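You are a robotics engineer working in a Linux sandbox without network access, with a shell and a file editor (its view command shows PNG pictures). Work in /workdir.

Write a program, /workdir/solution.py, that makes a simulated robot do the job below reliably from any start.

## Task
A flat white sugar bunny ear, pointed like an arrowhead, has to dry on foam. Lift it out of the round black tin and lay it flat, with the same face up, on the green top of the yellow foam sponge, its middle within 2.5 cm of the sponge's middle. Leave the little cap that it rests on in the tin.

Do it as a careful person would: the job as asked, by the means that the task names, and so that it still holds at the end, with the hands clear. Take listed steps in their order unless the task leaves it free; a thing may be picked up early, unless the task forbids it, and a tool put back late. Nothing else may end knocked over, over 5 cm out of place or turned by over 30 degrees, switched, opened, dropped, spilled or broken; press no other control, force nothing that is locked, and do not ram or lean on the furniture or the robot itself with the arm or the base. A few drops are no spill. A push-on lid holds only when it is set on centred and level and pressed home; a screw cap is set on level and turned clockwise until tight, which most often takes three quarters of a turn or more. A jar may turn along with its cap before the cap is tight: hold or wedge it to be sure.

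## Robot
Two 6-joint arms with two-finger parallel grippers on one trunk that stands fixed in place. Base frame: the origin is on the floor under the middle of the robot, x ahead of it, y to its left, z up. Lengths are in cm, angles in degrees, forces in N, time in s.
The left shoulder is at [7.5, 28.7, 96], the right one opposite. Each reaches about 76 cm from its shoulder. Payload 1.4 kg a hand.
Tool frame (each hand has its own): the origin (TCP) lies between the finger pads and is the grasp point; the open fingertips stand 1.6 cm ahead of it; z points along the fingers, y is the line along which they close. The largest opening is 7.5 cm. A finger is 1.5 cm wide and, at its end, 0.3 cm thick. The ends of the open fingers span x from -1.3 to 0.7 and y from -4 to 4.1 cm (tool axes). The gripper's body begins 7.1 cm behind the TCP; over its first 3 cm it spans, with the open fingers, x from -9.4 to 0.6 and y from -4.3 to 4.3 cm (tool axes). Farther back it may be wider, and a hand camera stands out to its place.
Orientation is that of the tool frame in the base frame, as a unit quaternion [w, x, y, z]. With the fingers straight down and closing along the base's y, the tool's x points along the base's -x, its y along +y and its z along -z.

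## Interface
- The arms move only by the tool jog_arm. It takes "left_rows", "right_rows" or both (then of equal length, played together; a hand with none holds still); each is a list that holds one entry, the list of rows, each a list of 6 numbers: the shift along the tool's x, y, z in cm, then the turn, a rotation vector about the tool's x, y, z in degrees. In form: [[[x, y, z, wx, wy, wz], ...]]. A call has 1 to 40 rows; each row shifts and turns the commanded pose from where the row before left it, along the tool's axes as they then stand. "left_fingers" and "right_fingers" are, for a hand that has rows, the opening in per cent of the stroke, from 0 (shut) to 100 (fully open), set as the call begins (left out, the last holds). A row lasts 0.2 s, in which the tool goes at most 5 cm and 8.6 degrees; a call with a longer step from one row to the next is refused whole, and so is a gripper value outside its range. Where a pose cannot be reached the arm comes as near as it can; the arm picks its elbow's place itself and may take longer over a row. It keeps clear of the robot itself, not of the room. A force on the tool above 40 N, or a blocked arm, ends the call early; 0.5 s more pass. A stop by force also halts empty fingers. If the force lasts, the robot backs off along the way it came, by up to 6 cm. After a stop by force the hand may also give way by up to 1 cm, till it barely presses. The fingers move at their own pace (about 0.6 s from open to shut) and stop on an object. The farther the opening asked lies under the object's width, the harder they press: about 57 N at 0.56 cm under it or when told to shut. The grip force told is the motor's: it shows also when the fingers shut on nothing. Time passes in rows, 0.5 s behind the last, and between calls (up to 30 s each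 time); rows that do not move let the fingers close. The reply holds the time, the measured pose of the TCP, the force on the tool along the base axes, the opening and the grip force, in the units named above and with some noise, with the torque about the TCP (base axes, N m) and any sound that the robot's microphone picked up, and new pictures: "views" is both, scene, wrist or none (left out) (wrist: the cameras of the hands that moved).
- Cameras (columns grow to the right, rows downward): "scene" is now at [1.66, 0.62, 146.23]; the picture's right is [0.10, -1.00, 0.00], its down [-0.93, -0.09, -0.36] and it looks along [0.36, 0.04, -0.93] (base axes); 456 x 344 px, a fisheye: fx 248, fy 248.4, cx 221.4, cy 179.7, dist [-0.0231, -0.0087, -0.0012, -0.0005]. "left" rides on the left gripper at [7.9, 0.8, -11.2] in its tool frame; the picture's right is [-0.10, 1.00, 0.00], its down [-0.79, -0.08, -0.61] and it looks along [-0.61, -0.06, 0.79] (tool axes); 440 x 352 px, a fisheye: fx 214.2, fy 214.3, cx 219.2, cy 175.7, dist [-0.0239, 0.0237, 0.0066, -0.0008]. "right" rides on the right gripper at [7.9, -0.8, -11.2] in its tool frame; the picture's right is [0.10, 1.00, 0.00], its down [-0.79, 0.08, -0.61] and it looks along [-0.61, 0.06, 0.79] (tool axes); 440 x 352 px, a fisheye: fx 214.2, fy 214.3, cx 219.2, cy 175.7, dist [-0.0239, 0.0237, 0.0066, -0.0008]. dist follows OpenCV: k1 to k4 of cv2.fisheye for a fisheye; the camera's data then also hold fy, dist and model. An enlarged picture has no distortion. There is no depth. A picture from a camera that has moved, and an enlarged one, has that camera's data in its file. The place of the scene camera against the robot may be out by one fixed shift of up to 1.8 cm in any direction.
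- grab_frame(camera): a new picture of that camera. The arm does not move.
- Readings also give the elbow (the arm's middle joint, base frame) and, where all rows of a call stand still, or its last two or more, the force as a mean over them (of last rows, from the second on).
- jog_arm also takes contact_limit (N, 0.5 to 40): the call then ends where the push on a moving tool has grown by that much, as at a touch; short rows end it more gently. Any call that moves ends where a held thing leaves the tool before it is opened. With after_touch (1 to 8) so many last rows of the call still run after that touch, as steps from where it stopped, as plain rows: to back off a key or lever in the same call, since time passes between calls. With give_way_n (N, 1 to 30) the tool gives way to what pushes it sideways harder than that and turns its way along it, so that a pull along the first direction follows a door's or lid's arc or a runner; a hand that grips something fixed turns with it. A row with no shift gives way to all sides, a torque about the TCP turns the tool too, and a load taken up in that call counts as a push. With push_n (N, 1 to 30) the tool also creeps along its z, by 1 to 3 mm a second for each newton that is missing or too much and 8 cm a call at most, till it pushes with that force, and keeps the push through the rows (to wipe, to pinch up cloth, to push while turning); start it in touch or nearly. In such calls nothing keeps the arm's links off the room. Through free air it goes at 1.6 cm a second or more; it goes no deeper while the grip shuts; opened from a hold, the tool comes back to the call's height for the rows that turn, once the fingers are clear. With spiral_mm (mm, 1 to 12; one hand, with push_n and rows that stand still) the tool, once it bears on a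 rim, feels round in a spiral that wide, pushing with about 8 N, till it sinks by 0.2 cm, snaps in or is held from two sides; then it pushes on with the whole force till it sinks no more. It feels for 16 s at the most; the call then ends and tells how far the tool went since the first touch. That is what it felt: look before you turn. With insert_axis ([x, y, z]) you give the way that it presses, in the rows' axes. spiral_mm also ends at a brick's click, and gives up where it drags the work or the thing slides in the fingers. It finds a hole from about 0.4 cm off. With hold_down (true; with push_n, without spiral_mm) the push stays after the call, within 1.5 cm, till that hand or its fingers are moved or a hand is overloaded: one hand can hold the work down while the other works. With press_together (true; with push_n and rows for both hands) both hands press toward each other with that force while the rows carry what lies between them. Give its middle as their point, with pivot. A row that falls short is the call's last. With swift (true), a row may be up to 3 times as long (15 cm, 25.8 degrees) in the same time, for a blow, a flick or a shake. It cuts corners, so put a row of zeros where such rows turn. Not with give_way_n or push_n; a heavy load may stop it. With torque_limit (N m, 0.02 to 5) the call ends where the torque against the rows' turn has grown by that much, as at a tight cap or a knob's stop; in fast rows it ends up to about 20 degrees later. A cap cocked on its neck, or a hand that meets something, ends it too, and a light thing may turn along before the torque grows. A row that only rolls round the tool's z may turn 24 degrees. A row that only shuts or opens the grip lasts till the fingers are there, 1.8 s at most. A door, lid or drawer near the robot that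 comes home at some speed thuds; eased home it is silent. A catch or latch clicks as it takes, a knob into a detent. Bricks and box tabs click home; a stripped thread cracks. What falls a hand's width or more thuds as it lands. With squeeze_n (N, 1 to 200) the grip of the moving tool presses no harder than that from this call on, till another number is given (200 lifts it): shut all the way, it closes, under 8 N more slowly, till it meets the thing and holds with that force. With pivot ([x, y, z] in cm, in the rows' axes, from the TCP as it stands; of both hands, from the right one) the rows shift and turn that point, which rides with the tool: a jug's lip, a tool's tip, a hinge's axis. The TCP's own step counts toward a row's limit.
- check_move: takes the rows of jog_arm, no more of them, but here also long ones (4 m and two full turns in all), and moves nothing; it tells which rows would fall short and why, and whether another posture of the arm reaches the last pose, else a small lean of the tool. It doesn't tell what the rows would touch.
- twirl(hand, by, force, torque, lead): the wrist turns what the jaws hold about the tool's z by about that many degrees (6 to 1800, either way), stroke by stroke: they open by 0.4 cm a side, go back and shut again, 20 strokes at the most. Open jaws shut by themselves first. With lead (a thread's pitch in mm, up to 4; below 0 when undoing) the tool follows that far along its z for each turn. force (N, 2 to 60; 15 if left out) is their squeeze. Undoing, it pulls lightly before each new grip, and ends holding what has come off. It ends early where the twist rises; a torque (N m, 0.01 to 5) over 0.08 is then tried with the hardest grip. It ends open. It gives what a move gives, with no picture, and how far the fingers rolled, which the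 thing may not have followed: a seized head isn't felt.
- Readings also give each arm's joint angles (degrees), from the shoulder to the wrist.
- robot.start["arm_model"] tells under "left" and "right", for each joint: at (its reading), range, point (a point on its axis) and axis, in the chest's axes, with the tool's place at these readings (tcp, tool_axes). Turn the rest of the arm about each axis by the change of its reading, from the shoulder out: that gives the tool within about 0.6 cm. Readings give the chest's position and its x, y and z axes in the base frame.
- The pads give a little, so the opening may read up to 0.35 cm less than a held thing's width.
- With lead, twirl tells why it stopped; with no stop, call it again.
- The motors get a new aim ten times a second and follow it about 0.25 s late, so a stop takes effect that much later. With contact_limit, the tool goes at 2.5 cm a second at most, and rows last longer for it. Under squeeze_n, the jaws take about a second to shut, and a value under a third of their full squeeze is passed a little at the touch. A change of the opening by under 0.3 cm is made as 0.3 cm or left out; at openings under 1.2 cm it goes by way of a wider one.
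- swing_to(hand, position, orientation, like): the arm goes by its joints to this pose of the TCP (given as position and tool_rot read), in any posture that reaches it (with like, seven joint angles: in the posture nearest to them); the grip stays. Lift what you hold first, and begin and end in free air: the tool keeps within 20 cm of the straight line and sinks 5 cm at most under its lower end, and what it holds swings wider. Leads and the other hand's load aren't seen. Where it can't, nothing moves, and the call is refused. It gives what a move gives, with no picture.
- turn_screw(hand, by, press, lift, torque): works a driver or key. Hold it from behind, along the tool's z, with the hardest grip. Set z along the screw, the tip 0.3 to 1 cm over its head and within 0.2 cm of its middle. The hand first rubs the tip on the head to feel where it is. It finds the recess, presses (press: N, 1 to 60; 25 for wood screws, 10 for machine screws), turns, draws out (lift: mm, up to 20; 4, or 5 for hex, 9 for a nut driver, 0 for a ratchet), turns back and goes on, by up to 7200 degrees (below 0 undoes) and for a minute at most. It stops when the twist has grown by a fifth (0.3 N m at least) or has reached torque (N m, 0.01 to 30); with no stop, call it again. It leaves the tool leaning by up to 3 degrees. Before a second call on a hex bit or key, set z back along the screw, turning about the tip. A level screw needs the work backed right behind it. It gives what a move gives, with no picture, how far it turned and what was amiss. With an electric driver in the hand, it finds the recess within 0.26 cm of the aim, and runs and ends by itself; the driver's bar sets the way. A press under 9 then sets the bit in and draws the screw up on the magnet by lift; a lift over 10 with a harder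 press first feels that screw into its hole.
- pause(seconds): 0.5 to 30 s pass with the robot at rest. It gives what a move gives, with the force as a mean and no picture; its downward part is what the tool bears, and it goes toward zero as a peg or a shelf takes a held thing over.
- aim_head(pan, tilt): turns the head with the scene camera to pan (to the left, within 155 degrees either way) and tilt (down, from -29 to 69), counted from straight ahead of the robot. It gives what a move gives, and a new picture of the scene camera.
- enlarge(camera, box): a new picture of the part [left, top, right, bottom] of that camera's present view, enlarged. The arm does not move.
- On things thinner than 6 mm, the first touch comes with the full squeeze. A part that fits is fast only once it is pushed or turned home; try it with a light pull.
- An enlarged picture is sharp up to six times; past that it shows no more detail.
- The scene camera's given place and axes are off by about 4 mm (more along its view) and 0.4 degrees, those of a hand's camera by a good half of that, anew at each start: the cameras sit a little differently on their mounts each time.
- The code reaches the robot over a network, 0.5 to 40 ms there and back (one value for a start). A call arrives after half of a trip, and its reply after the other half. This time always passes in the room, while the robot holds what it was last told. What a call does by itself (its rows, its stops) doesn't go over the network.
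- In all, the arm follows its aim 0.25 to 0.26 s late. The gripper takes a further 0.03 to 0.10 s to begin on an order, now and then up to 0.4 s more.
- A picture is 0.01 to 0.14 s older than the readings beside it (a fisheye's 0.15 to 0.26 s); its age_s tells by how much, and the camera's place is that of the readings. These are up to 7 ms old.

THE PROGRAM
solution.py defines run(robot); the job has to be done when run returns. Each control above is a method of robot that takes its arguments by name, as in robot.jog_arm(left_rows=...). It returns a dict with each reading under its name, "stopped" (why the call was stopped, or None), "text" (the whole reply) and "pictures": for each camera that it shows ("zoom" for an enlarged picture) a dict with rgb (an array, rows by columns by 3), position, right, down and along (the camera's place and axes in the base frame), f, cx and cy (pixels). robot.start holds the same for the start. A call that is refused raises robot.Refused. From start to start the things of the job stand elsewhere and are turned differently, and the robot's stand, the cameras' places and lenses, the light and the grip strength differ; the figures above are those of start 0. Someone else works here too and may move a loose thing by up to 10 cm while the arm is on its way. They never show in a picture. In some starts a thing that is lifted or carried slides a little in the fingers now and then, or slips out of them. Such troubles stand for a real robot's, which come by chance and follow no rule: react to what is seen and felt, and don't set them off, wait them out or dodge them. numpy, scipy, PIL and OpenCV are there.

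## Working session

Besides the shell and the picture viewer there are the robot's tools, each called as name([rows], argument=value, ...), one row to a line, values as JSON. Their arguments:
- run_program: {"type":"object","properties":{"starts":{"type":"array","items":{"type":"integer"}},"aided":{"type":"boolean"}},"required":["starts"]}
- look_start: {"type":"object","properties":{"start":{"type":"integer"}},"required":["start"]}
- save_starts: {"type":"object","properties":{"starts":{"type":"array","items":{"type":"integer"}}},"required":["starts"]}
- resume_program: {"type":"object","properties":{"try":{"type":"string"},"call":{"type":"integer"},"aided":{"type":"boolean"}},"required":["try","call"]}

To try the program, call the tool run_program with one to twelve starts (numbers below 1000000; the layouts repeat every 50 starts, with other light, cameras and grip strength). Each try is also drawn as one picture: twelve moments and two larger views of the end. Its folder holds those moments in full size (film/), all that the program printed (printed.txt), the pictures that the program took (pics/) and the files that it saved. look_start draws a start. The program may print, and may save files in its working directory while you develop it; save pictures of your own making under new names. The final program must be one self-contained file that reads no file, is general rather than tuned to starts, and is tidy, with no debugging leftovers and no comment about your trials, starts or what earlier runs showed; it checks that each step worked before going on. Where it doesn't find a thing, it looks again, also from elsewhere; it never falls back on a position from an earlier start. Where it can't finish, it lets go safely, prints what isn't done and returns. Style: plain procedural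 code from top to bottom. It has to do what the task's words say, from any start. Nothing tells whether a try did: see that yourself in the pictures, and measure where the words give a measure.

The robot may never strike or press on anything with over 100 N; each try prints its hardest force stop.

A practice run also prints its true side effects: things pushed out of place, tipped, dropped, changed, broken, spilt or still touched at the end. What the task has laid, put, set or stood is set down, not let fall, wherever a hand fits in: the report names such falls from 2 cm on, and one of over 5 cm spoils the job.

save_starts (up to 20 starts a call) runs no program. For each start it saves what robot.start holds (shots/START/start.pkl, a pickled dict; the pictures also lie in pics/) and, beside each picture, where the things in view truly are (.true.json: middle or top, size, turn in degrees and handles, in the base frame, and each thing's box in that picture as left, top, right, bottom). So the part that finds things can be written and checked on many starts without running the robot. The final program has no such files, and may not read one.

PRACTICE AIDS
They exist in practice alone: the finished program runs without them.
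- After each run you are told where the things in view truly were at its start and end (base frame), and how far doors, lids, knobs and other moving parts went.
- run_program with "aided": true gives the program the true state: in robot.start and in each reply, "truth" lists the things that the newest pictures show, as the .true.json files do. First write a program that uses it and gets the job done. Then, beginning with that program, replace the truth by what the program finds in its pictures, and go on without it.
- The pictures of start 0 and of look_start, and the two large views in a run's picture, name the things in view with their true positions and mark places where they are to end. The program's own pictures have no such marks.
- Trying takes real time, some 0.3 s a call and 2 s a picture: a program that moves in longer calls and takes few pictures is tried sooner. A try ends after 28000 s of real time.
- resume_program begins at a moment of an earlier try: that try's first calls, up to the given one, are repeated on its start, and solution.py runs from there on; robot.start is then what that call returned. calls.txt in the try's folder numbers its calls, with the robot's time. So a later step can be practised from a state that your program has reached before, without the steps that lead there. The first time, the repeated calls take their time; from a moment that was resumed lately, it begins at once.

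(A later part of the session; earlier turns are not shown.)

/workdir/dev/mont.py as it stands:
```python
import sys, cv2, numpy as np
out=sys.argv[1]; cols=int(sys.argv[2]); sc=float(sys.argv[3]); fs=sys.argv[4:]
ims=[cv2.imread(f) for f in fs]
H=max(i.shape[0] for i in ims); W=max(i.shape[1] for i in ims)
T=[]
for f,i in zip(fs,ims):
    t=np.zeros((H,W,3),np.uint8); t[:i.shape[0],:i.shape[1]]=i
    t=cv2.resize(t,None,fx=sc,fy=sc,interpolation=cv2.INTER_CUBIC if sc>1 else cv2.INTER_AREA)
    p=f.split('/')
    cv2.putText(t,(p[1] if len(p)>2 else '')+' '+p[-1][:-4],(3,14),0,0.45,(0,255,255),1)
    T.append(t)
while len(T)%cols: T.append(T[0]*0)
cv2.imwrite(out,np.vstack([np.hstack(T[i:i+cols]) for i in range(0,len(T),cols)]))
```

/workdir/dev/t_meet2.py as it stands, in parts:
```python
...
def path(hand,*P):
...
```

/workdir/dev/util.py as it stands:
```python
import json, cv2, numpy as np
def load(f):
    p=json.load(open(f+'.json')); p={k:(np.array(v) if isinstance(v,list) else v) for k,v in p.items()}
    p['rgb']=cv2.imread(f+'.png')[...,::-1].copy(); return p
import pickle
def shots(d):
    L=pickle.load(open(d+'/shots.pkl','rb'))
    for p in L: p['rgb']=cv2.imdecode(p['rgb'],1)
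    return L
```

run_program(starts=[0,1,2,3,4,5,6,8,9,10], aided=true)

```text
start 0: the program ran to its end; ended at 113 s after 66 calls; force stops 0; side effects: ear tipped; ear on the floor; ear was dropped, not set down; picture: runs/022_start0/film.png
truly, at the start (base frame, cm): sugar bunny ear middle [51.0, -15.0, 77.7], turned 0.0 degrees; sponge middle [48.7, 18.1, 77.6]; cake tin middle [51.0, -15.0, 79.7], turned -90.0 degrees
truly, at the end (base frame, cm): sponge middle [48.7, 18.0, 77.6]; cake tin middle [51.0, -15.0, 79.7], turned -90.0 degrees
truly, parts that move: golden syrup bottle flip lid turns from 0 (shut) to 150 (open) degrees: -0 at the start, -0 to -0 on the way, -0 at the end
Dropped at 0.88 [47.49 17.24 87.17]
The left hand stopped early: out of reach
The left hand stopped early: out of reach
The right hand stopped early: out of reach
The right hand stopped early: out of reach
Not done: the ear, the tin or the sponge could not be found.

start 1: the program ran to its end; ended at 115 s after 90 calls; force stops 0; side effects: none; picture: runs/022_start1/film.png
truly, at the start (base frame, cm): sugar bunny ear middle [46.0, -14.2, 77.7], turned 0.0 degrees; sponge middle [47.8, 19.2, 77.6]; cake tin middle [46.0, -14.2, 79.7], turned -90.0 degrees; lid middle [46.0, -14.2, 76.9], turned -90.0 degrees; tub lid middle [66.5, 9.3, 76.4], turned -90.0 degrees; ramekin middle [62.5, -11.7, 78.3], turned -90.0 degrees
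truly, at the end (base frame, cm): sugar bunny ear middle [47.8, 19.1, 79.4], turned -100.0 degrees; sponge middle [47.7, 19.3, 77.6]; cake tin middle [46.0, -14.2, 79.7], turned -90.0 degrees; lid middle [45.4, -14.3, 76.9], turned -93.0 degrees
truly, parts that move: golden syrup bottle flip lid turns from 0 (shut) to 150 (open) degrees: -0 at the start, -0 to -0 on the way, -0 at the end
Dropped at 0.49 [48.25  6.57 87.08]
Done: the ear lies on the sponge, 0.4 cm from its middle.

start 2: the program ran to its end; ended at 158 s after 124 calls; force stops 0; side effects: none; picture: runs/022_start2/film.png
truly, at the start (base frame, cm): sugar bunny ear middle [38.6, -7.0, 77.7], turned 0.0 degrees; sponge middle [40.8, 19.5, 77.6]; cake tin middle [38.6, -7.0, 79.7], turned -90.0 degrees; lid middle [38.6, -7.0, 76.9], turned -90.0 degrees; tub lid middle [59.1, 16.5, 76.4], turned -90.0 degrees; ramekin middle [55.1, -4.5, 78.3], turned -90.0 degrees; golden syrup bottle flip lid middle [65.6, -10.0, 93.1], turned to -0.0 degrees (shut 0.0, open 150.0)
truly, at the end (base frame, cm): sugar bunny ear middle [41.1, 19.4, 79.4], turned 23.0 degrees; sponge middle [40.2, 18.2, 77.6]; candy eye middle [64.8, 54.2, 76.5], turned -90.0 degrees
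truly, parts that move: golden syrup bottle flip lid turns from 0 (shut) to 150 (open) degrees: -0 at the start, -0 to -0 on the way, -0 at the end
Dropped at 0.29 [37.79  5.58 85.98]
The right hand stopped early: stopped in row 5 (right hand): the held thing left the tool; the commanded pose is now the measured one
Done: the ear lies on the sponge, 1.7 cm from its middle.

start 3: the program ran to its end; ended at 103 s after 84 calls; force stops 0; side effects: none; picture: runs/022_start3/film.png
truly, at the start (base frame, cm): sugar bunny ear middle [51.0, -16.9, 77.7], turned 0.0 degrees; sponge middle [51.3, 2.6, 77.6]; cake tin middle [51.0, -16.9, 79.7], turned -90.0 degrees
truly, at the end (base frame, cm): sugar bunny ear middle [50.9, 2.7, 79.4], turned -32.0 degrees; sponge middle [51.2, 2.7, 77.6]; cake tin middle [51.0, -16.9, 79.7], turned -90.0 degrees
truly, parts that move: golden syrup bottle flip lid turns from 0 (shut) to 150 (open) degrees: -0 at the start, -0 to -0 on the way, -0 at the end
Dropped at 0.88 [52.73  2.34 87.49]
Done: the ear lies on the sponge, 0.1 cm from its middle.

start 4: the program ran to its end; ended at 232 s after 178 calls; force stops 0; side effects: ear tipped; ear was dropped, not set down; picture: runs/022_start4/film.png
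truly, at the start (base frame, cm): sugar bunny ear middle [56.0, -16.9, 77.7], turned 0.0 degrees; sponge middle [58.5, 0.0, 77.6]; cake tin middle [56.0, -16.9, 79.7], turned -90.0 degrees
truly, at the end (base frame, cm): sponge middle [58.5, 0.0, 77.6]
truly, parts that move: golden syrup bottle flip lid turns from 0 (shut) to 150 (open) degrees: -0 at the start, -0 to -0 on the way, -0 at the end
Dropped at 0.51 [56.36 -8.68 86.22]
The fingers did not close on the ear alone.
Neither hand can get at the ear.
Neither hand can get at the ear.
Neither hand can get at the ear.
Neither hand can get at the ear.
Not done: the ear has not been laid face up on the middle of the sponge.

start 5: the program ran to its end; ended at 189 s after 161 calls; force stops 0; side effects: none; picture: runs/022_start5/film.png
truly, at the start (base frame, cm): sugar bunny ear middle [55.5, -12.0, 77.7], turned 0.0 degrees; sponge middle [50.3, 22.9, 77.6]; cake tin middle [55.5, -12.0, 79.7], turned -90.0 degrees
truly, at the end (base frame, cm): sugar bunny ear middle [50.2, 23.1, 79.4], turned 7.0 degrees; sponge middle [51.0, 22.5, 77.6]
truly, parts that move: golden syrup bottle flip lid turns from 0 (shut) to 150 (open) degrees: -0 at the start, -0 to -0 on the way, -0 at the end
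Dropped at 0.41 [52.05  5.68 87.25]
The fingers did not close on the ear alone.
The fingers did not close on the ear alone.
Done: the ear lies on the sponge, 0.8 cm from its middle.

start 6: the program ran to its end; ended at 278 s after 240 calls; force stops 0; side effects: none; picture: runs/022_start6/film.png
truly, at the start (base frame, cm): sugar bunny ear middle [56.0, -14.0, 77.7], turned 0.0 degrees; sponge middle [57.0, 14.3, 77.6]; cake tin middle [56.0, -14.0, 79.7], turned -90.0 degrees
truly, at the end (base frame, cm): sugar bunny ear middle [56.9, 14.2, 79.4], turned -23.0 degrees; sponge middle [52.7, 13.1, 77.6]
truly, parts that move: golden syrup bottle flip lid turns from 0 (shut) to 150 (open) degrees: -0 at the start, -0 to -0 on the way, -0 at the end; turntable platter turns from 0 (shut) to 360 (open) degrees: 0 at the start, 0 to 0 on the way, 0 at the end
Dropped at 0.19 [55.12 -5.84 87.11]
The right hand stopped early: stopped in row 10 (right hand): the held thing left the tool; the commanded pose is now the measured one
The fingers did not close on the ear alone.
The fingers did not close on the ear alone.
The fingers did not close on the ear alone.
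Not done: the ear has not been laid face up on the middle of the sponge.

start 8: the program ran to its end; ended at 190 s after 145 calls; force stops 0; side effects: none; picture: runs/022_start8/film.png
truly, at the start (base frame, cm): sugar bunny ear middle [51.0, -2.5, 77.7], turned 0.0 degrees; sponge middle [53.5, 23.0, 77.6]; cake tin middle [51.0, -2.5, 79.7], turned -90.0 degrees
truly, at the end (base frame, cm): sugar bunny ear middle [53.4, 22.6, 79.4], turned -48.0 degrees; sponge middle [53.4, 22.9, 77.6]
truly, parts that move: golden syrup bottle flip lid turns from 0 (shut) to 150 (open) degrees: -0 at the start, -0 to -0 on the way, -0 at the end
Dropped at 0.34 [51.72 12.09 86.03]
The fingers did not close on the ear alone.
Done: the ear lies on the sponge, 0.2 cm from its middle.

start 9: the program ran to its end; ended at 109 s after 88 calls; force stops 0; side effects: none; picture: runs/022_start9/film.png
truly, at the start (base frame, cm): sugar bunny ear middle [46.4, -7.0, 77.7], turned 0.0 degrees; sponge middle [45.7, 27.3, 77.6]; cake tin middle [46.4, -7.0, 79.7], turned -90.0 degrees; lid middle [46.4, -7.0, 76.9], turned -90.0 degrees; tub lid middle [66.9, 16.5, 76.4], turned -90.0 degrees
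truly, at the end (base frame, cm): sugar bunny ear middle [45.4, 27.2, 79.4], turned 2.0 degrees; sponge middle [45.5, 27.4, 77.6]
truly, parts that move: golden syrup bottle flip lid turns from 0 (shut) to 150 (open) degrees: -0 at the start, -0 to -0 on the way, -0 at the end
Dropped at 0.56 [44.98 19.66 86.14]
Done: the ear lies on the sponge, 0.2 cm from its middle.

start 10: the program ran to its end; ended at 109 s after 88 calls; force stops 0; side effects: none; picture: runs/022_start10/film.png
truly, at the start (base frame, cm): sugar bunny ear middle [51.0, -12.1, 77.7], turned 0.0 degrees; sponge middle [47.8, 10.8, 77.6]; cake tin middle [51.0, -12.1, 79.7], turned -90.0 degrees
truly, at the end (base frame, cm): sugar bunny ear middle [47.6, 10.8, 79.4], turned 66.0 degrees; sponge middle [47.7, 10.8, 77.6]
truly, parts that move: golden syrup bottle flip lid turns from 0 (shut) to 150 (open) degrees: -0 at the start, -0 to -0 on the way, -0 at the end
Dropped at 0.44 [47.77  2.41 87.01]
Done: the ear lies on the sponge, 0.0 cm from its middle.
```

```bash
cd /workdir; for s in 4 5; do echo == $s; sed -n '/Dropped/,$p' runs/022_start$s/log.txt | grep -vE "  located|tin score|cap area|scores|sponge \[|down" | sed 's/  */ /g' | cut -c1-130|head -64; done
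```

```text
== 4
Dropped at 0.51 [56.36 -8.68 86.22]
 plan [58.6 -1.7 79.2 0.49] [ inf 8.25]
 approach 89.0 [ 52.04 -16. 76.96 4.36 -0. 0.03] 1.0
 pink 0.0
 grasp right 7.57 [98. 7.5]
 approach 88.0 [ 52.4 -16.18 76.39 4.35 -0. 0.03] 0.99
 pink 0.01
 approach 82.4 [ 52.45 -16. 76.18 4.38 -0.02 0.06] 0.97
 pink 0.0
 approach 79.4 [ 52.37 -16.05 76.35 4.39 -0.03 0.06] 0.97
 pink 0.01
 tips left 0 68 [ 0.72 -0.06 1.67]
 see None 0 w 4.78 tip-ear [0.14 0.08 1.48]
 see None 0 w 4.78 tip-ear [-0.04 0.14 1.19]
 see None 0 w 4.78 tip-ear [-0.53 0.02 0.73]
 see None 0 w 4.78 tip-ear [-0.42 0.07 0.62]
 see None 0 w 4.78 tip-ear [-0.2 0.13 0.49]
 see None 0 w 4.78 tip-ear [-0.24 0.09 0.09]
 see None 0 w 4.78 tip-ear [-0.26 0.13 0.09]
 see None 0 w 4.78 tip-ear [-0.27 0.15 0.07]
 see None 0 w 0.0 tip-ear [-0.19 0.14 0.1 ]
The fingers did not close on the ear alone.
 plan [58.43 -1.64 79.2 0.5 ] [inf inf]
 plan [46.64 -0.32 76. ] [inf inf]
Neither hand can get at the ear.
 plan [58.43 -1.64 79.2 0.49] [inf inf]
 plan [46.64 -0.32 76. ] [inf inf]
Neither hand can get at the ear.
 plan [58.42 -1.63 79.2 0.49] [inf inf]
 plan [46.64 -0.32 76. ] [inf inf]
Neither hand can get at the ear.
 plan [58.42 -1.64 79.2 0.5 ] [inf inf]
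 plan [46.64 -0.32 76. ] [inf inf]
Neither hand can get at the ear.
Not done: the ear has not been laid face up on the middle of the sponge.
== 5
Dropped at 0.41 [52.05 5.68 87.25]
 plan [50.96 23.24 79.2 1.66] [ 9.52 13.22]
 tips left 0 68 [0.8 0.08 1.68]
 approach 89.0 [51.66 0.72 75.96 5.88 0. 0. ] 1.0
 pink 0.29
 grasp left 9.44 [-30. 35.]
 approach 88.0 [51.64 0.76 75.98 5.88 0. 0. ] 1.0
 pink 0.29
 approach 82.0 [51.66 0.62 75.95 5.88 0. -0. ] 0.79
 pink 0.24
 approach 79.0 None 0
 see None 0 w 3.79 tip-ear [-0.41 0.52 1.43]
 see None 0 w 3.79 tip-ear [-0.7 0.47 0.3 ]
 see None 0 w 3.79 tip-ear [-0.69 0.48 0.25]
 see None 0 w 3.79 tip-ear [-0.63 0.54 0.22]
 see None 0 w 3.79 tip-ear [-0.64 0.53 0.18]
 see None 0 w 0.0 tip-ear [-0.2 0.23 0.2 ]
The fingers did not close on the ear alone.
 plan [50.96 23.24 79.2 1.66] [11.28 inf]
 approach 89.0 [57.35 1.57 75.85 5.85 0. 0.01] 0.97
 pink 0.24
 grasp left 11.3 [294. 40.]
 approach 88.0 [57.46 0.85 75.09 5.87 -0. -0. ] 0.61
 pink 0.32
 approach 82.0 [57.3 0.96 75.94 3.48 -0.2 -0.04] 0.61
 pink 0.29
 approach 79.0 [57.13 3.57 77.33 5.85 0.01 -0. ] 1.0
 pink 0.37
 see None 0 w 4.75 tip-ear [-0.11 -0.47 2.18]
 see [57.47 2.03 75.91 5.87 0.01 0. ] 1.0 w 4.75 tip-ear [-0.42 0.09 0.61]
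 see [57.43 2.1 75.93 5.86 0. 0. ] 1.0 w 4.75 tip-ear [-0.23 0.25 0.39]
 see [57.45 2.12 75.89 5.86 0. 0. ] 1.0 w 4.75 tip-ear [-0.01 0.29 0.69]
 see [57.42 2.13 75.86 5.86 0. 0. ] 1.0 w 4.75 tip-ear [0.12 0.42 0.71]
 see [57.42 2.07 75.9 5.86 0. 0. ] 1.0 w 4.75 tip-ear [0.21 0.37 0.1 ]
 see [57.36 1.99 75.86 5.86 0. 0. ] 1.0 w 4.75 tip-ear [0.22 0.4 0.12]
 see [57.35 1.95 75.82 5.87 0. 0. ] 1.0 w 4.75 tip-ear [0.22 0.43 0.12]
 see None 0 w 0.07 tip-ear [0.27 0.51 0.16]
The fingers did not close on the ear alone.
 plan [50.95 23.24 79.2 1.66] [11.11 inf]
 approach 89.0 [57.67 -0.39 76. 5.33 0. 0. ] 1.0
 pink 0.38
 grasp left 10.9 [-15. 42.5]
 approach 88.0 [57.74 -0.28 76.11 5.33 0. 0. ] 1.0
 pink 0.37
 approach 82.0 [57.7 -0.39 75.89 5.33 0. 0. ] 1.0
 pink 0.38
 approach 79.0 [57.75 -0.33 76.02 5.34 0.01 -0. ] 1.0
 pink 0.4
 see [57.64 -0.49 75.98 5.34 0. 0. ] 1.0 w 3.53 tip-ear [-0.32 0.69 1.21]
 see [57.65 -0.47 75.99 5.34 0. 0. ] 1.0 w 3.53 tip-ear [-0.63 0.77 0.12]
 see [57.65 -0.5 76. 5.34 0. 0. ] 0.99 w 3.53 tip-ear [-0.4 0.68 0.12]
 see [57.63 -0.55 75.99 5.34 0. 0. ] 0.99 w 3.53 tip-ear [-0.15 0.57 0.11]
 see [57.62 -0.54 75.95 5.34 0. 0. ] 0.99 w 3.53 tip-ear [-0.03 0.52 0.12]
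 see [58.03 -0.63 75.97 5.34 0.01 0.01] 1.0 w 2.04 tip-ear [-0.27 0.42 0.11]
 lifted 2.04
 risen 2.04 [57.73 -0.06 85.82]
 lay 0.37 [50.95 23.24 79.2 ] [-8.58 41. ]
 lay 0.37 [50.95 23.24 79.2 ] [-8.58 41. ]
Done: the ear lies on the sponge, 0.8 cm from its middle.
```

```bash
cd /workdir && for s in 6 8 2; do echo == $s; sed -n '/Dropped/,$p' runs/022_start$s/log.txt | grep -vE "  located|tin score|cap area|scores|pink|approach 8" | sed 's/  */ /g' | cut -c1-150|head -75; done
```

```text
== 6
Dropped at 0.19 [55.12 -5.84 87.11]
 scene tin [ 55.88 -14.24 83.5 ] sponge [57.24 14.06 79.2 0.21] ear [ 55.53 -10.78 76.4 4.72 0. 0. ] None
 plan [57.24 14.06 79.2 0.21] [ inf 11.17]
 grasp right 10.6 [180. 20.]
 approach 79.4 [ 55.52 -10.71 76.27 4.72 -0.06 -0. ] 0.92
 tips left 0 68 [0.93 0.08 1.37]
 see None 0 w 3.46 tip-ear [0.11 0.04 1.38]
 see None 0 w 3.46 tip-ear [0.06 0.22 0.48]
 see None 0 w 3.46 tip-ear [-0.04 0.22 0.16]
 see None 0 w 3.46 tip-ear [-0.03 0.24 0.1 ]
 see None 0 w 3.46 tip-ear [-0.03 0.21 0.1 ]
 see None 0 w 2.05 tip-ear [0.04 0.25 0.11]
 lifted 2.05
 risen 2.05 [ 51.93 -12.14 86. ]
The right hand stopped early: stopped in row 10 (right hand): the held thing left the tool; the commanded pose is now the measured one
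 ['t: 85.4', "right joints allow a turn about the tool's z of: [70.0, -160.0]", 'heard: thud', 'stopped in row 10 (right hand): the held thing left th
 scene tin [ 55.88 -14.24 83.5 ] sponge [57.26 14.07 79.2 0.21] ear [43.35 8.13 76. 5.56 0. 0. ] None
 plan [57.26 14.07 79.2 0.21] [1.34 6.05]
 grasp left 1.37 [ 0. 17.5]
 approach 79.0 [43.37 8.03 75.97 5.53 0. 0.01] 1.0
 see [43.37 8.09 76. 5.54 0.01 0. ] 1.0 w 3.5 tip-ear [-0.65 0.66 1.09]
 see [43.33 8. 76.02 5.53 0.01 0. ] 1.0 w 3.5 tip-ear [-0.66 0.67 0.9 ]
 see [43.32 8.07 76.02 5.54 0.01 0. ] 1.0 w 3.5 tip-ear [-0.2 0.34 0.94]
 see [43.28 8.04 76.02 5.54 0. 0. ] 1.0 w 3.5 tip-ear [-0.47 0.48 0.87]
 see [43.29 7.97 76. 5.53 0. 0.01] 1.0 w 3.5 tip-ear [-0.36 0.43 0.72]
 see [43.29 7.95 75.96 5.53 0. 0.01] 1.0 w 3.5 tip-ear [-0.38 0.44 0.13]
 see [43.29 7.97 75.94 5.53 0. 0. ] 1.0 w 3.5 tip-ear [-0.38 0.44 0.13]
 see [43.26 7.94 75.92 5.53 0.01 0. ] 1.0 w 3.5 tip-ear [-0.38 0.45 0.13]
 see [43.26 7.94 75.92 5.53 0. 0.01] 1.0 w 2.97 tip-ear [-0.4 0.42 0.13]
The fingers did not close on the ear alone.
 scene tin [ 55.88 -14.24 83.5 ] sponge [57.26 14.1 79.2 0.21] ear [43.35 8.12 76. 5.56 0. 0. ] None
 plan [57.26 14.1 79.2 0.21] [1.36 6.06]
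 grasp left 1.38 [ 0. 17.5]
 approach 79.0 [43.38 8.06 75.98 5.53 0.01 0. ] 1.0
 see [43.34 8.1 76.02 5.54 0.01 0. ] 1.0 w 3.46 tip-ear [-0.7 0.63 0.94]
 see [43.35 8.08 76. 5.54 0.01 0.01] 1.0 w 3.46 tip-ear [-0.59 0.55 0.93]
 see [43.33 8.04 76.01 5.54 0.01 0. ] 1.0 w 3.46 tip-ear [-0.44 0.45 0.54]
 see [43.31 8.02 75.99 5.54 0. 0. ] 1.0 w 3.46 tip-ear [-0.35 0.42 0.15]
 see [43.29 7.97 75.97 5.54 0. 0. ] 1.0 w 3.46 tip-ear [-0.35 0.42 0.14]
 see [43.3 7.96 75.95 5.53 0. 0.01] 1.0 w 3.46 tip-ear [-0.33 0.4 0.12]
 see [43.3 7.93 75.94 5.53 0. 0. ] 1.0 w 3.23 tip-ear [-0.33 0.38 0.13]
The fingers did not close on the ear alone.
 scene tin [ 55.88 -14.24 83.5 ] sponge [57.25 14.08 79.2 0.21] ear [43.35 8.12 76. 5.56 0. 0. ] None
 plan [57.25 14.08 79.2 0.21] [1.34 6.02]
 grasp left 1.38 [ 0. 17.5]
 approach 79.0 [43.36 8.07 75.98 5.53 0. 0.01] 1.0
 see [43.36 8.05 75.99 5.53 0. 0. ] 1.0 w 3.53 tip-ear [-0.68 0.68 1.05]
 see [43.37 8.03 75.99 5.54 0.01 0. ] 1.0 w 3.53 tip-ear [-0.72 0.72 0.79]
 see [43.39 8.05 75.99 5.54 0.01 0. ] 1.0 w 3.53 tip-ear [-0.51 0.49 0.78]
 see [43.31 7.97 75.96 5.54 0.01 0. ] 1.0 w 3.53 tip-ear [-0.04 0.29 0.8 ]
 see [43.33 7.97 75.93 5.54 0. 0. ] 1.0 w 3.53 tip-ear [-0.29 0.43 0.13]
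 see [43.32 8. 75.91 5.54 0. 0. ] 1.0 w 3.53 tip-ear [-0.29 0.43 0.13]
 see [43.25 7.91 75.91 5.53 0. 0. ] 1.0 w 3.5 tip-ear [-0.28 0.42 0.11]
 see [43.31 8. 75.91 5.54 0. 0. ] 1.0 w 3.27 tip-ear [-0.26 0.43 0.1 ]
The fingers did not close on the ear alone.
 scene tin [ 55.88 -14.24 83.5 ] sponge [57.26 14.07 79.2 0.22] ear [43.35 8.13 76. 5.56 0. 0. ] None
 plan [57.26 14.07 79.2 0.22] [1.34 6.07]
 grasp left 1.38 [ 0. 17.5]
 approach 79.0 [43.36 8.02 75.93 5.53 0. 0.01] 1.0
 see [43.37 8.04 75.94 5.53 0.01 0. ] 1.0 w 3.46 tip-ear [-0.68 0.66 1.11]
 see [43.36 8.08 75.97 5.53 0.01 0.01] 1.0 w 3.46 tip-ear [-0.56 0.51 0.97]
 see [43.4 8.12 75.96 5.54 0.01 0. ] 1.0 w 3.46 tip-ear [-0.27 0.3 0.57]
 see [43.37 8.1 75.93 5.54 0. 0. ] 1.0 w 3.46 tip-ear [-0.32 0.42 0.13]
 see [43.34 8.07 75.92 5.54 0.01 0. ] 1.0 w 3.46 tip-ear [-0.32 0.41 0.12]
 see [43.33 8.07 75.92 5.54 0.01 0. ] 1.0 w 3.46 tip-ear [-0.31 0.4 0.11]
 see [43.36 8.08 75.9 5.53 0. 0. ] 1.0 w 2.31 tip-ear [-0.31 0.39 0.12]
 lifted 2.05
 risen 2.05 [42.54 8.77 86.35]
 lay 0.78 [57.26 14.07 79.2 ] [-17.27 23. ]
 sponge [57.35 14.19 79.2 0.22] w 2.05
 lay 0.73 [57.26 14.07 79.2 ] [-17.27 23. ]
 sponge [57.19 14.16 79.2 0.21] w 2.05
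 down [-0.29 0.28 0.22] 2.05
 down [ 0.4 -0. 0.29] 2.05
 down [ 0.2 -0.01 0.05] 2.05
== 8
Dropped at 0.34 [51.72 12.09 86.03]
 scene tin [51.92 -2.12 83.5 ] sponge [54.48 23.57 79.2 1.29] ear [58.78 -2.45 76.4 2.24 0. 0. ] None
 plan [54.48 23.57 79.2 1.29] [ inf 18.34]
 tips right 0 68 [ 0.74 -0.03 1.55]
 grasp right 17.63 [225. 27.5]
 approach 79.4 [58.78 -2.47 76.33 2.28 -0.02 -0.07] 0.96
 see None 0 w 4.22 tip-ear [-0.79 0.13 1.56]
 see None 0 w 4.22 tip-ear [-1.12 -0.05 0.77]
 see None 0 w 4.22 tip-ear [-1.21 -0.06 0.43]
 see [54.51 -2.41 78.63 2.31 -0. -0. ] 0.36 w 4.22 tip-ear [-0.86 0.15 -0.09]
 see None 0 w 0.0 tip-ear [-0.84 0.16 -0.3 ]
The fingers did not close on the ear alone.
 scene tin [51.92 -2.12 83.5 ] sponge [54.48 23.56 79.2 1.29] ear [60. -2.93 76.4 2.69 0. 0. ] None
 plan [54.48 23.56 79.2 1.29] [13.28 15.76]
 grasp left 13.42 [195. 42.5]
 approach 79.4 [59.86 -2.95 76.45 2.72 -0.07 0. ] 1.0
 see None 0 w 3.57 tip-ear [-0.18 -0.03 1. ]
 see None 0 w 3.57 tip-ear [-0.03 -0.38 0.63]
 see None 0 w 3.57 tip-ear [-0.17 -0.17 -0.04]
 see None 0 w 1.84 tip-ear [-0.11 -0.13 -0.04]
 lifted 1.84
 risen 1.84 [59.5 -2.62 85.53]
 see [48.28 94.64 7.34 3.1 0.04 -0.04] 1.0 w 4.73 tip-ear [0.58 0.44 7.24]
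 see [48.37 94.61 7.4 3.1 0.05 -0.04] 1.0 w 4.73 tip-ear [ 0.04 -0.04 4.37]
 see [48.38 94.55 7.41 3.1 0.05 -0.03] 1.0 w 4.73 tip-ear [0.07 0.11 2.43]
 see [48.41 94.52 7.39 3.11 0.05 -0.03] 1.0 w 4.73 tip-ear [0.06 0.38 0.96]
 see [48.43 94.53 7.4 3.09 0.06 -0.03] 1.0 w 4.73 tip-ear [-0.01 0.58 -0.05]
 see [48.42 94.55 7.45 3.09 0.06 -0.03] 1.0 w 4.73 tip-ear [-0.08 0.63 -0.67]
 see [48.36 94.64 7.53 3.09 0.1 -0.03] 1.0 w 3.37 tip-ear [ 0.03 0.57 -0.74]
 lay 7.09 [54.48 23.56 79.2 ] [47.86 56. ]
 sponge [54.37 22.89 79.2 1.28] w 3.37
 lay 6.83 [54.48 23.56 79.2 ] [47.86 56. ]
 sponge [53.44 21.22 79.2 1.37] w 3.37
 lay 4.79 [53.44 21.22 79.2 ] [47.2 50. ]
 sponge [54.5 23.29 79.2 1.29] w 3.37
 lay 6.69 [54.5 23.29 79.2 ] [47.7 56. ]
 sponge [54.43 23.06 79.2 1.26] w 3.37
 lay 6.68 [54.5 23.29 79.2 ] [47.7 56. ]
 sponge None w 3.37
 down [0.22 0.3 1.64] 3.37
 down [0.1 0.1 0.19] 3.37
 scene tin [51.8 -2.12 83.5 ] sponge [54.4 23.45 79.2 1.28] ear [54.55 23.28 79.2 5.44 0. 0. ] None
Done: the ear lies on the sponge, 0.2 cm from its middle.
== 2
Dropped at 0.29 [37.79 5.58 85.98]
 scene tin [36.92 -6.68 83.5 ] sponge [39.48 20.08 79.2 2.23] ear [37.45 1.59 76.4 6.97 0. 0. ] None
 plan [39.48 20.08 79.2 2.23] [ inf 16.12]
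 tips right 0 68 [0.69 0.12 1.69]
 grasp right 14.98 [45. 37.5]
 approach 79.4 None 0
 see None 0 w 4.21 tip-ear [-0.24 -0.59 1.28]
 see None 0 w 4.21 tip-ear [-0.58 -0.79 0.16]
 see None 0 w 4.21 tip-ear [ 0.08 -0.39 0.14]
 see None 0 w 4.21 tip-ear [ 0.11 -0.44 0.1 ]
 see None 0 w 4.21 tip-ear [ 0.03 -0.37 0.13]
 see None 0 w 2.29 tip-ear [-0.05 -0.3 0.12]
The right hand stopped early: stopped in row 5 (right hand): the held thing left the tool; the commanded pose is now the measured one
 ['t: 85.7', "right joints allow a turn about the tool's z of: [170.0, -70.0]", 'stopped in row 5 (right hand): the held thing left the tool; the comm
 lifted 0.05
 risen 0.05 [36.47 0.3 77.09]
 scene tin [36.92 -6.56 83.5 ] sponge [39.44 20.07 79.2 2.22] ear [37.52 1.71 76.4 7.21 0. 0. ] None
 plan [39.44 20.07 79.2 2.22] [ inf 13.82]
 grasp right 13.4 [30. 37.5]
 approach 79.4 [37.49 1.74 76.46 7.21 0.01 0. ] 1.0
 see None 0 w 3.82 tip-ear [-0.27 -0.82 1.09]
 see None 0 w 3.82 tip-ear [ 0.03 -0.53 0.71]
 see None 0 w 3.82 tip-ear [-0.2 -0.73 0.07]
 see None 0 w 3.85 tip-ear [-0.21 -0.7 0.06]
 see None 0 w 3.85 tip-ear [-0.22 -0.66 0.05]
 see None 0 w 2.13 tip-ear [-0.2 -0.56 0.06]
 lifted 2.0
 risen 2.0 [37.32 0.93 86.08]
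 lay 1.04 [39.44 20.07 79.2 ] [41.27 44. ]
 sponge [39.2 19.93 79.2 2.23] w 2.0
 lay 1.04 [39.44 20.07 79.2 ] [41.27 44. ]
 sponge [39.04 19.79 79.2 2.24] w 2.0
 down [0.09 0.16 0.88] 2.0
 down [0.11 0.13 0.12] 2.0
 scene tin [36.92 -6.56 83.5 ] sponge [38.87 18.77 79.2 2.31] ear [39.83 20.11 79.2 6.68 0. 0. ] None
Done: the ear lies on the sponge, 1.7 cm from its middle.
```

```bash
cd /workdir && ls runs/022_start6/pics | tail -22 | tr '\n' ' '; tail -22 runs/022_start6/calls.txt | tr '\n' ';'; tail -12 runs/022_start6/log.txt | cut -c1-150; python - <<'E'
import sys,pickle,glob; sys.path.insert(0,'dev')
from main import *
from util import shots
ims=[]
S=shots('runs/022_start4'); ims+=[S[i]['rgb'] for i in (-12,-2,-1)]
S=shots('runs/022_start5')
k=[i for i,p in enumerate(S) if p['width']<0.2]
ims+=[S[k[0]-1]['rgb'],S[k[0]]['rgb'],S[k[1]-1]['rgb'],S[k[1]]['rgb']]
S=shots('runs/022_start8')
k=[i for i,p in enumerate(S) if p['width']<0.2]
ims+=[S[k[0]-1]['rgb']]
ims=[cv2.resize(i[...,::-1],(320,320)) for i in ims]
cv2.imwrite('dev/a.png',np.vstack([np.hstack(ims[:4]),np.hstack(ims[4:8])]))
E
```

```text
244_zoom.json 244_zoom.png 246_zoom.json 246_zoom.png 249_zoom.json 249_zoom.png 253_left.json 253_left.png 255_left.json 255_left.png 264_scene.json 264_scene.png 265_zoom.json 265_zoom.png 266_zoom.json 266_zoom.png 267_zoom.json 267_zoom.png 268_left.json 268_left.png 269_right.json 269_right.png 219 246.3 s enlarge;220 252.8 s jog_arm;221 252.8 s enlarge;222 254.8 s jog_arm;223 256.7 s jog_arm;224 259.1 s jog_arm;225 259.1 s grab_frame;226 261.1 s jog_arm;227 261.1 s grab_frame;228 263.6 s jog_arm;229 264.9 s jog_arm;230 266.2 s jog_arm;231 267.9 s jog_arm;232 269.8 s jog_arm;233 273.1 s jog_arm;234 274.3 s jog_arm;235 275.3 s aim_head;236 275.3 s enlarge;237 275.3 s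 enlarge;238 275.3 s enlarge;239 277.7 s grab_frame;240 278.0 s grab_frame;      located left 547 [ 0.87 -1.2  -0.11] [-2.84  1.22 -0.26] tip [56.81 13.86 82.83]
      sponge [57.19 14.16 79.2   0.21] w 2.05
      down [-0.29  0.28  0.22] 2.05
      down [ 0.4  -0.    0.29] 2.05
      down [ 0.2  -0.01  0.05] 2.05
      tin score 0.47 0.18
      cap area 7.7 r 1.71 [ 55.47 -14.03  77.5 ]
      ear scores [0.31 0.65 0.43 0.54 0.96 0.9 ]
   scene tin [ 55.88 -14.24  83.5 ] sponge [52.95 12.88 79.2   0.43] ear [59.97 14.81 76.    5.84  0.    0.  ] None
      located left 143 [ 0.89 -0.33  0.19] [-2.11  0.99 -0.78] tip [27.06 46.5  99.83]
      located right 155 [-0.4   0.36 -0.53] [ 0.06 -2.12 -3.26] tip [ 26.93 -45.99 100.34]
Not done: the ear has not been laid face up on the middle of the sponge.
```

View /workdir/dev/a.png

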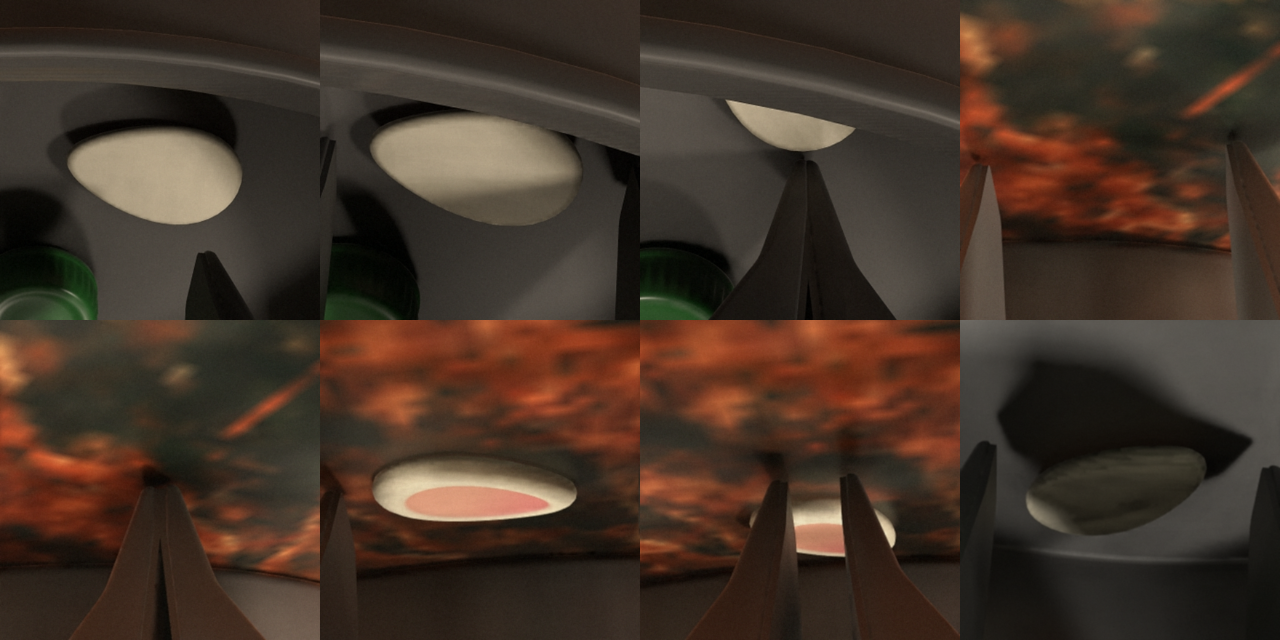

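```bash
cd /workdir && cat > solution.py <<'E'
def run(robot):
    r = robot.pause(seconds=0.5)
    print(r['left_position'], r['left_contact_force'], r['left_gripper_width'])
    r = robot.grab_frame(camera='left')
    print([(t['name'], t.get('middle')) for t in r.get('truth', [])][:4])
E
```

```text
(no output)
```

resume_program(try="022_start6", call=230, aided=true)

```text
start 6: the program ran to its end; ended at 267 s after 2 calls; force stops 0; side effects: ear is still touched; ear doesn't lie flat; picture: runs/023_start6/film.png
truly, at the start (base frame, cm): sugar bunny ear middle [56.0, -14.0, 77.7], turned 0.0 degrees; sponge middle [57.0, 14.3, 77.6]; cake tin middle [56.0, -14.0, 79.7], turned -90.0 degrees
truly, at the end (base frame, cm): sugar bunny ear middle [56.9, 14.2, 79.5], turned -22.0 degrees; sponge middle [52.6, 13.0, 77.6]; tub lid middle [76.5, 9.5, 76.4], turned -90.0 degrees; cake tin middle [56.0, -14.0, 79.7], turned -90.0 degrees; lid middle [55.4, -14.0, 76.9], turned -93.0 degrees; ramekin middle [72.5, -11.5, 78.3], turned -90.0 degrees; candy eye middle [76.2, 39.8, 76.5], turned -90.0 degrees; frosting tub middle [89.4, 20.3, 80.6], turned -90.0 degrees; candy eye middle [75.5, 42.0, 76.5], turned -90.0 degrees; candy eye middle [78.2, 41.5, 76.5], turned -90.0 degrees; candy eye middle [74.8, 44.2, 76.5], turned -90.0 degrees; plastic plate middle [75.5, 44.0, 77.0], turned -94.0 degrees; candy nose middle [78.0, 44.6, 76.5], turned -40.0 degrees; candy nose middle [78.8, 47.6, 76.5], turned -90.0 degrees; golden syrup bottle middle [83.0, -17.0, 84.3], turned -70.0 degrees; golden syrup bottle flip lid middle [83.0, -17.0, 93.1], turned to -0.0 degrees (shut 0.0, open 150.0)
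truly, parts that move: golden syrup bottle flip lid turns from 0 (shut) to 150 (open) degrees: -0 at the start, -0 to -0 on the way, -0 at the end; turntable platter turns from 0 (shut) to 360 (open) degrees: 0 at the start, 0 to 0 on the way, 0 at the end
[56.53, 14.37, 81.3] [-0.3, -0.1, 1.1] 2.05
[('sugar bunny ear', None), ('sponge', None), ('tub lid', None), ('cake tin', None)]
```

resume_program(try="022_start6", call=228, aided=true)

```text
start 6: the program ran to its end; ended at 265 s after 2 calls; force stops 0; side effects: ear is still touched; picture: runs/024_start6/film.png
truly, at the start (base frame, cm): sugar bunny ear middle [56.0, -14.0, 77.7], turned 0.0 degrees; sponge middle [57.0, 14.3, 77.6]; cake tin middle [56.0, -14.0, 79.7], turned -90.0 degrees
truly, at the end (base frame, cm): sugar bunny ear middle [56.4, 14.4, 79.7], turned -22.0 degrees; sponge middle [57.0, 14.3, 77.6]; tub lid middle [76.5, 9.5, 76.4], turned -90.0 degrees; cake tin middle [56.0, -14.0, 79.7], turned -90.0 degrees; lid middle [55.4, -14.0, 76.9], turned -93.0 degrees; ramekin middle [72.5, -11.5, 78.3], turned -90.0 degrees; candy eye middle [76.2, 39.8, 76.5], turned -90.0 degrees; frosting tub middle [89.4, 20.3, 80.6], turned -90.0 degrees; candy eye middle [75.5, 42.0, 76.5], turned -90.0 degrees; candy eye middle [78.2, 41.5, 76.5], turned -90.0 degrees; candy eye middle [74.8, 44.2, 76.5], turned -90.0 degrees; plastic plate middle [75.5, 44.0, 77.0], turned -94.0 degrees; candy nose middle [78.0, 44.6, 76.5], turned -40.0 degrees; candy nose middle [78.8, 47.6, 76.5], turned -90.0 degrees; golden syrup bottle middle [83.0, -17.0, 84.3], turned -70.0 degrees; golden syrup bottle flip lid middle [83.0, -17.0, 93.1], turned to -0.0 degrees (shut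 0.0, open 150.0)
truly, parts that move: golden syrup bottle flip lid turns from 0 (shut) to 150 (open) degrees: -0 at the start, -0 to -0 on the way, -0 at the end; turntable platter turns from 0 (shut) to 360 (open) degrees: 0 at the start, 0 to 0 on the way, 0 at the end
[56.08, 14.63, 81.45] [-3.2, 0.6, 1.0] 2.05
[('sugar bunny ear', None), ('sponge', None), ('tub lid', None), ('cake tin', None)]
```

```bash
cd /workdir && python dev/mont.py dev/a.png 3 1 runs/022_start6/pics/255_left.png $(ls runs/024_start6/pics/*left.png | tail -1) $(ls runs/023_start6/pics/*left.png | tail -1)
```

```text
(no output)
```

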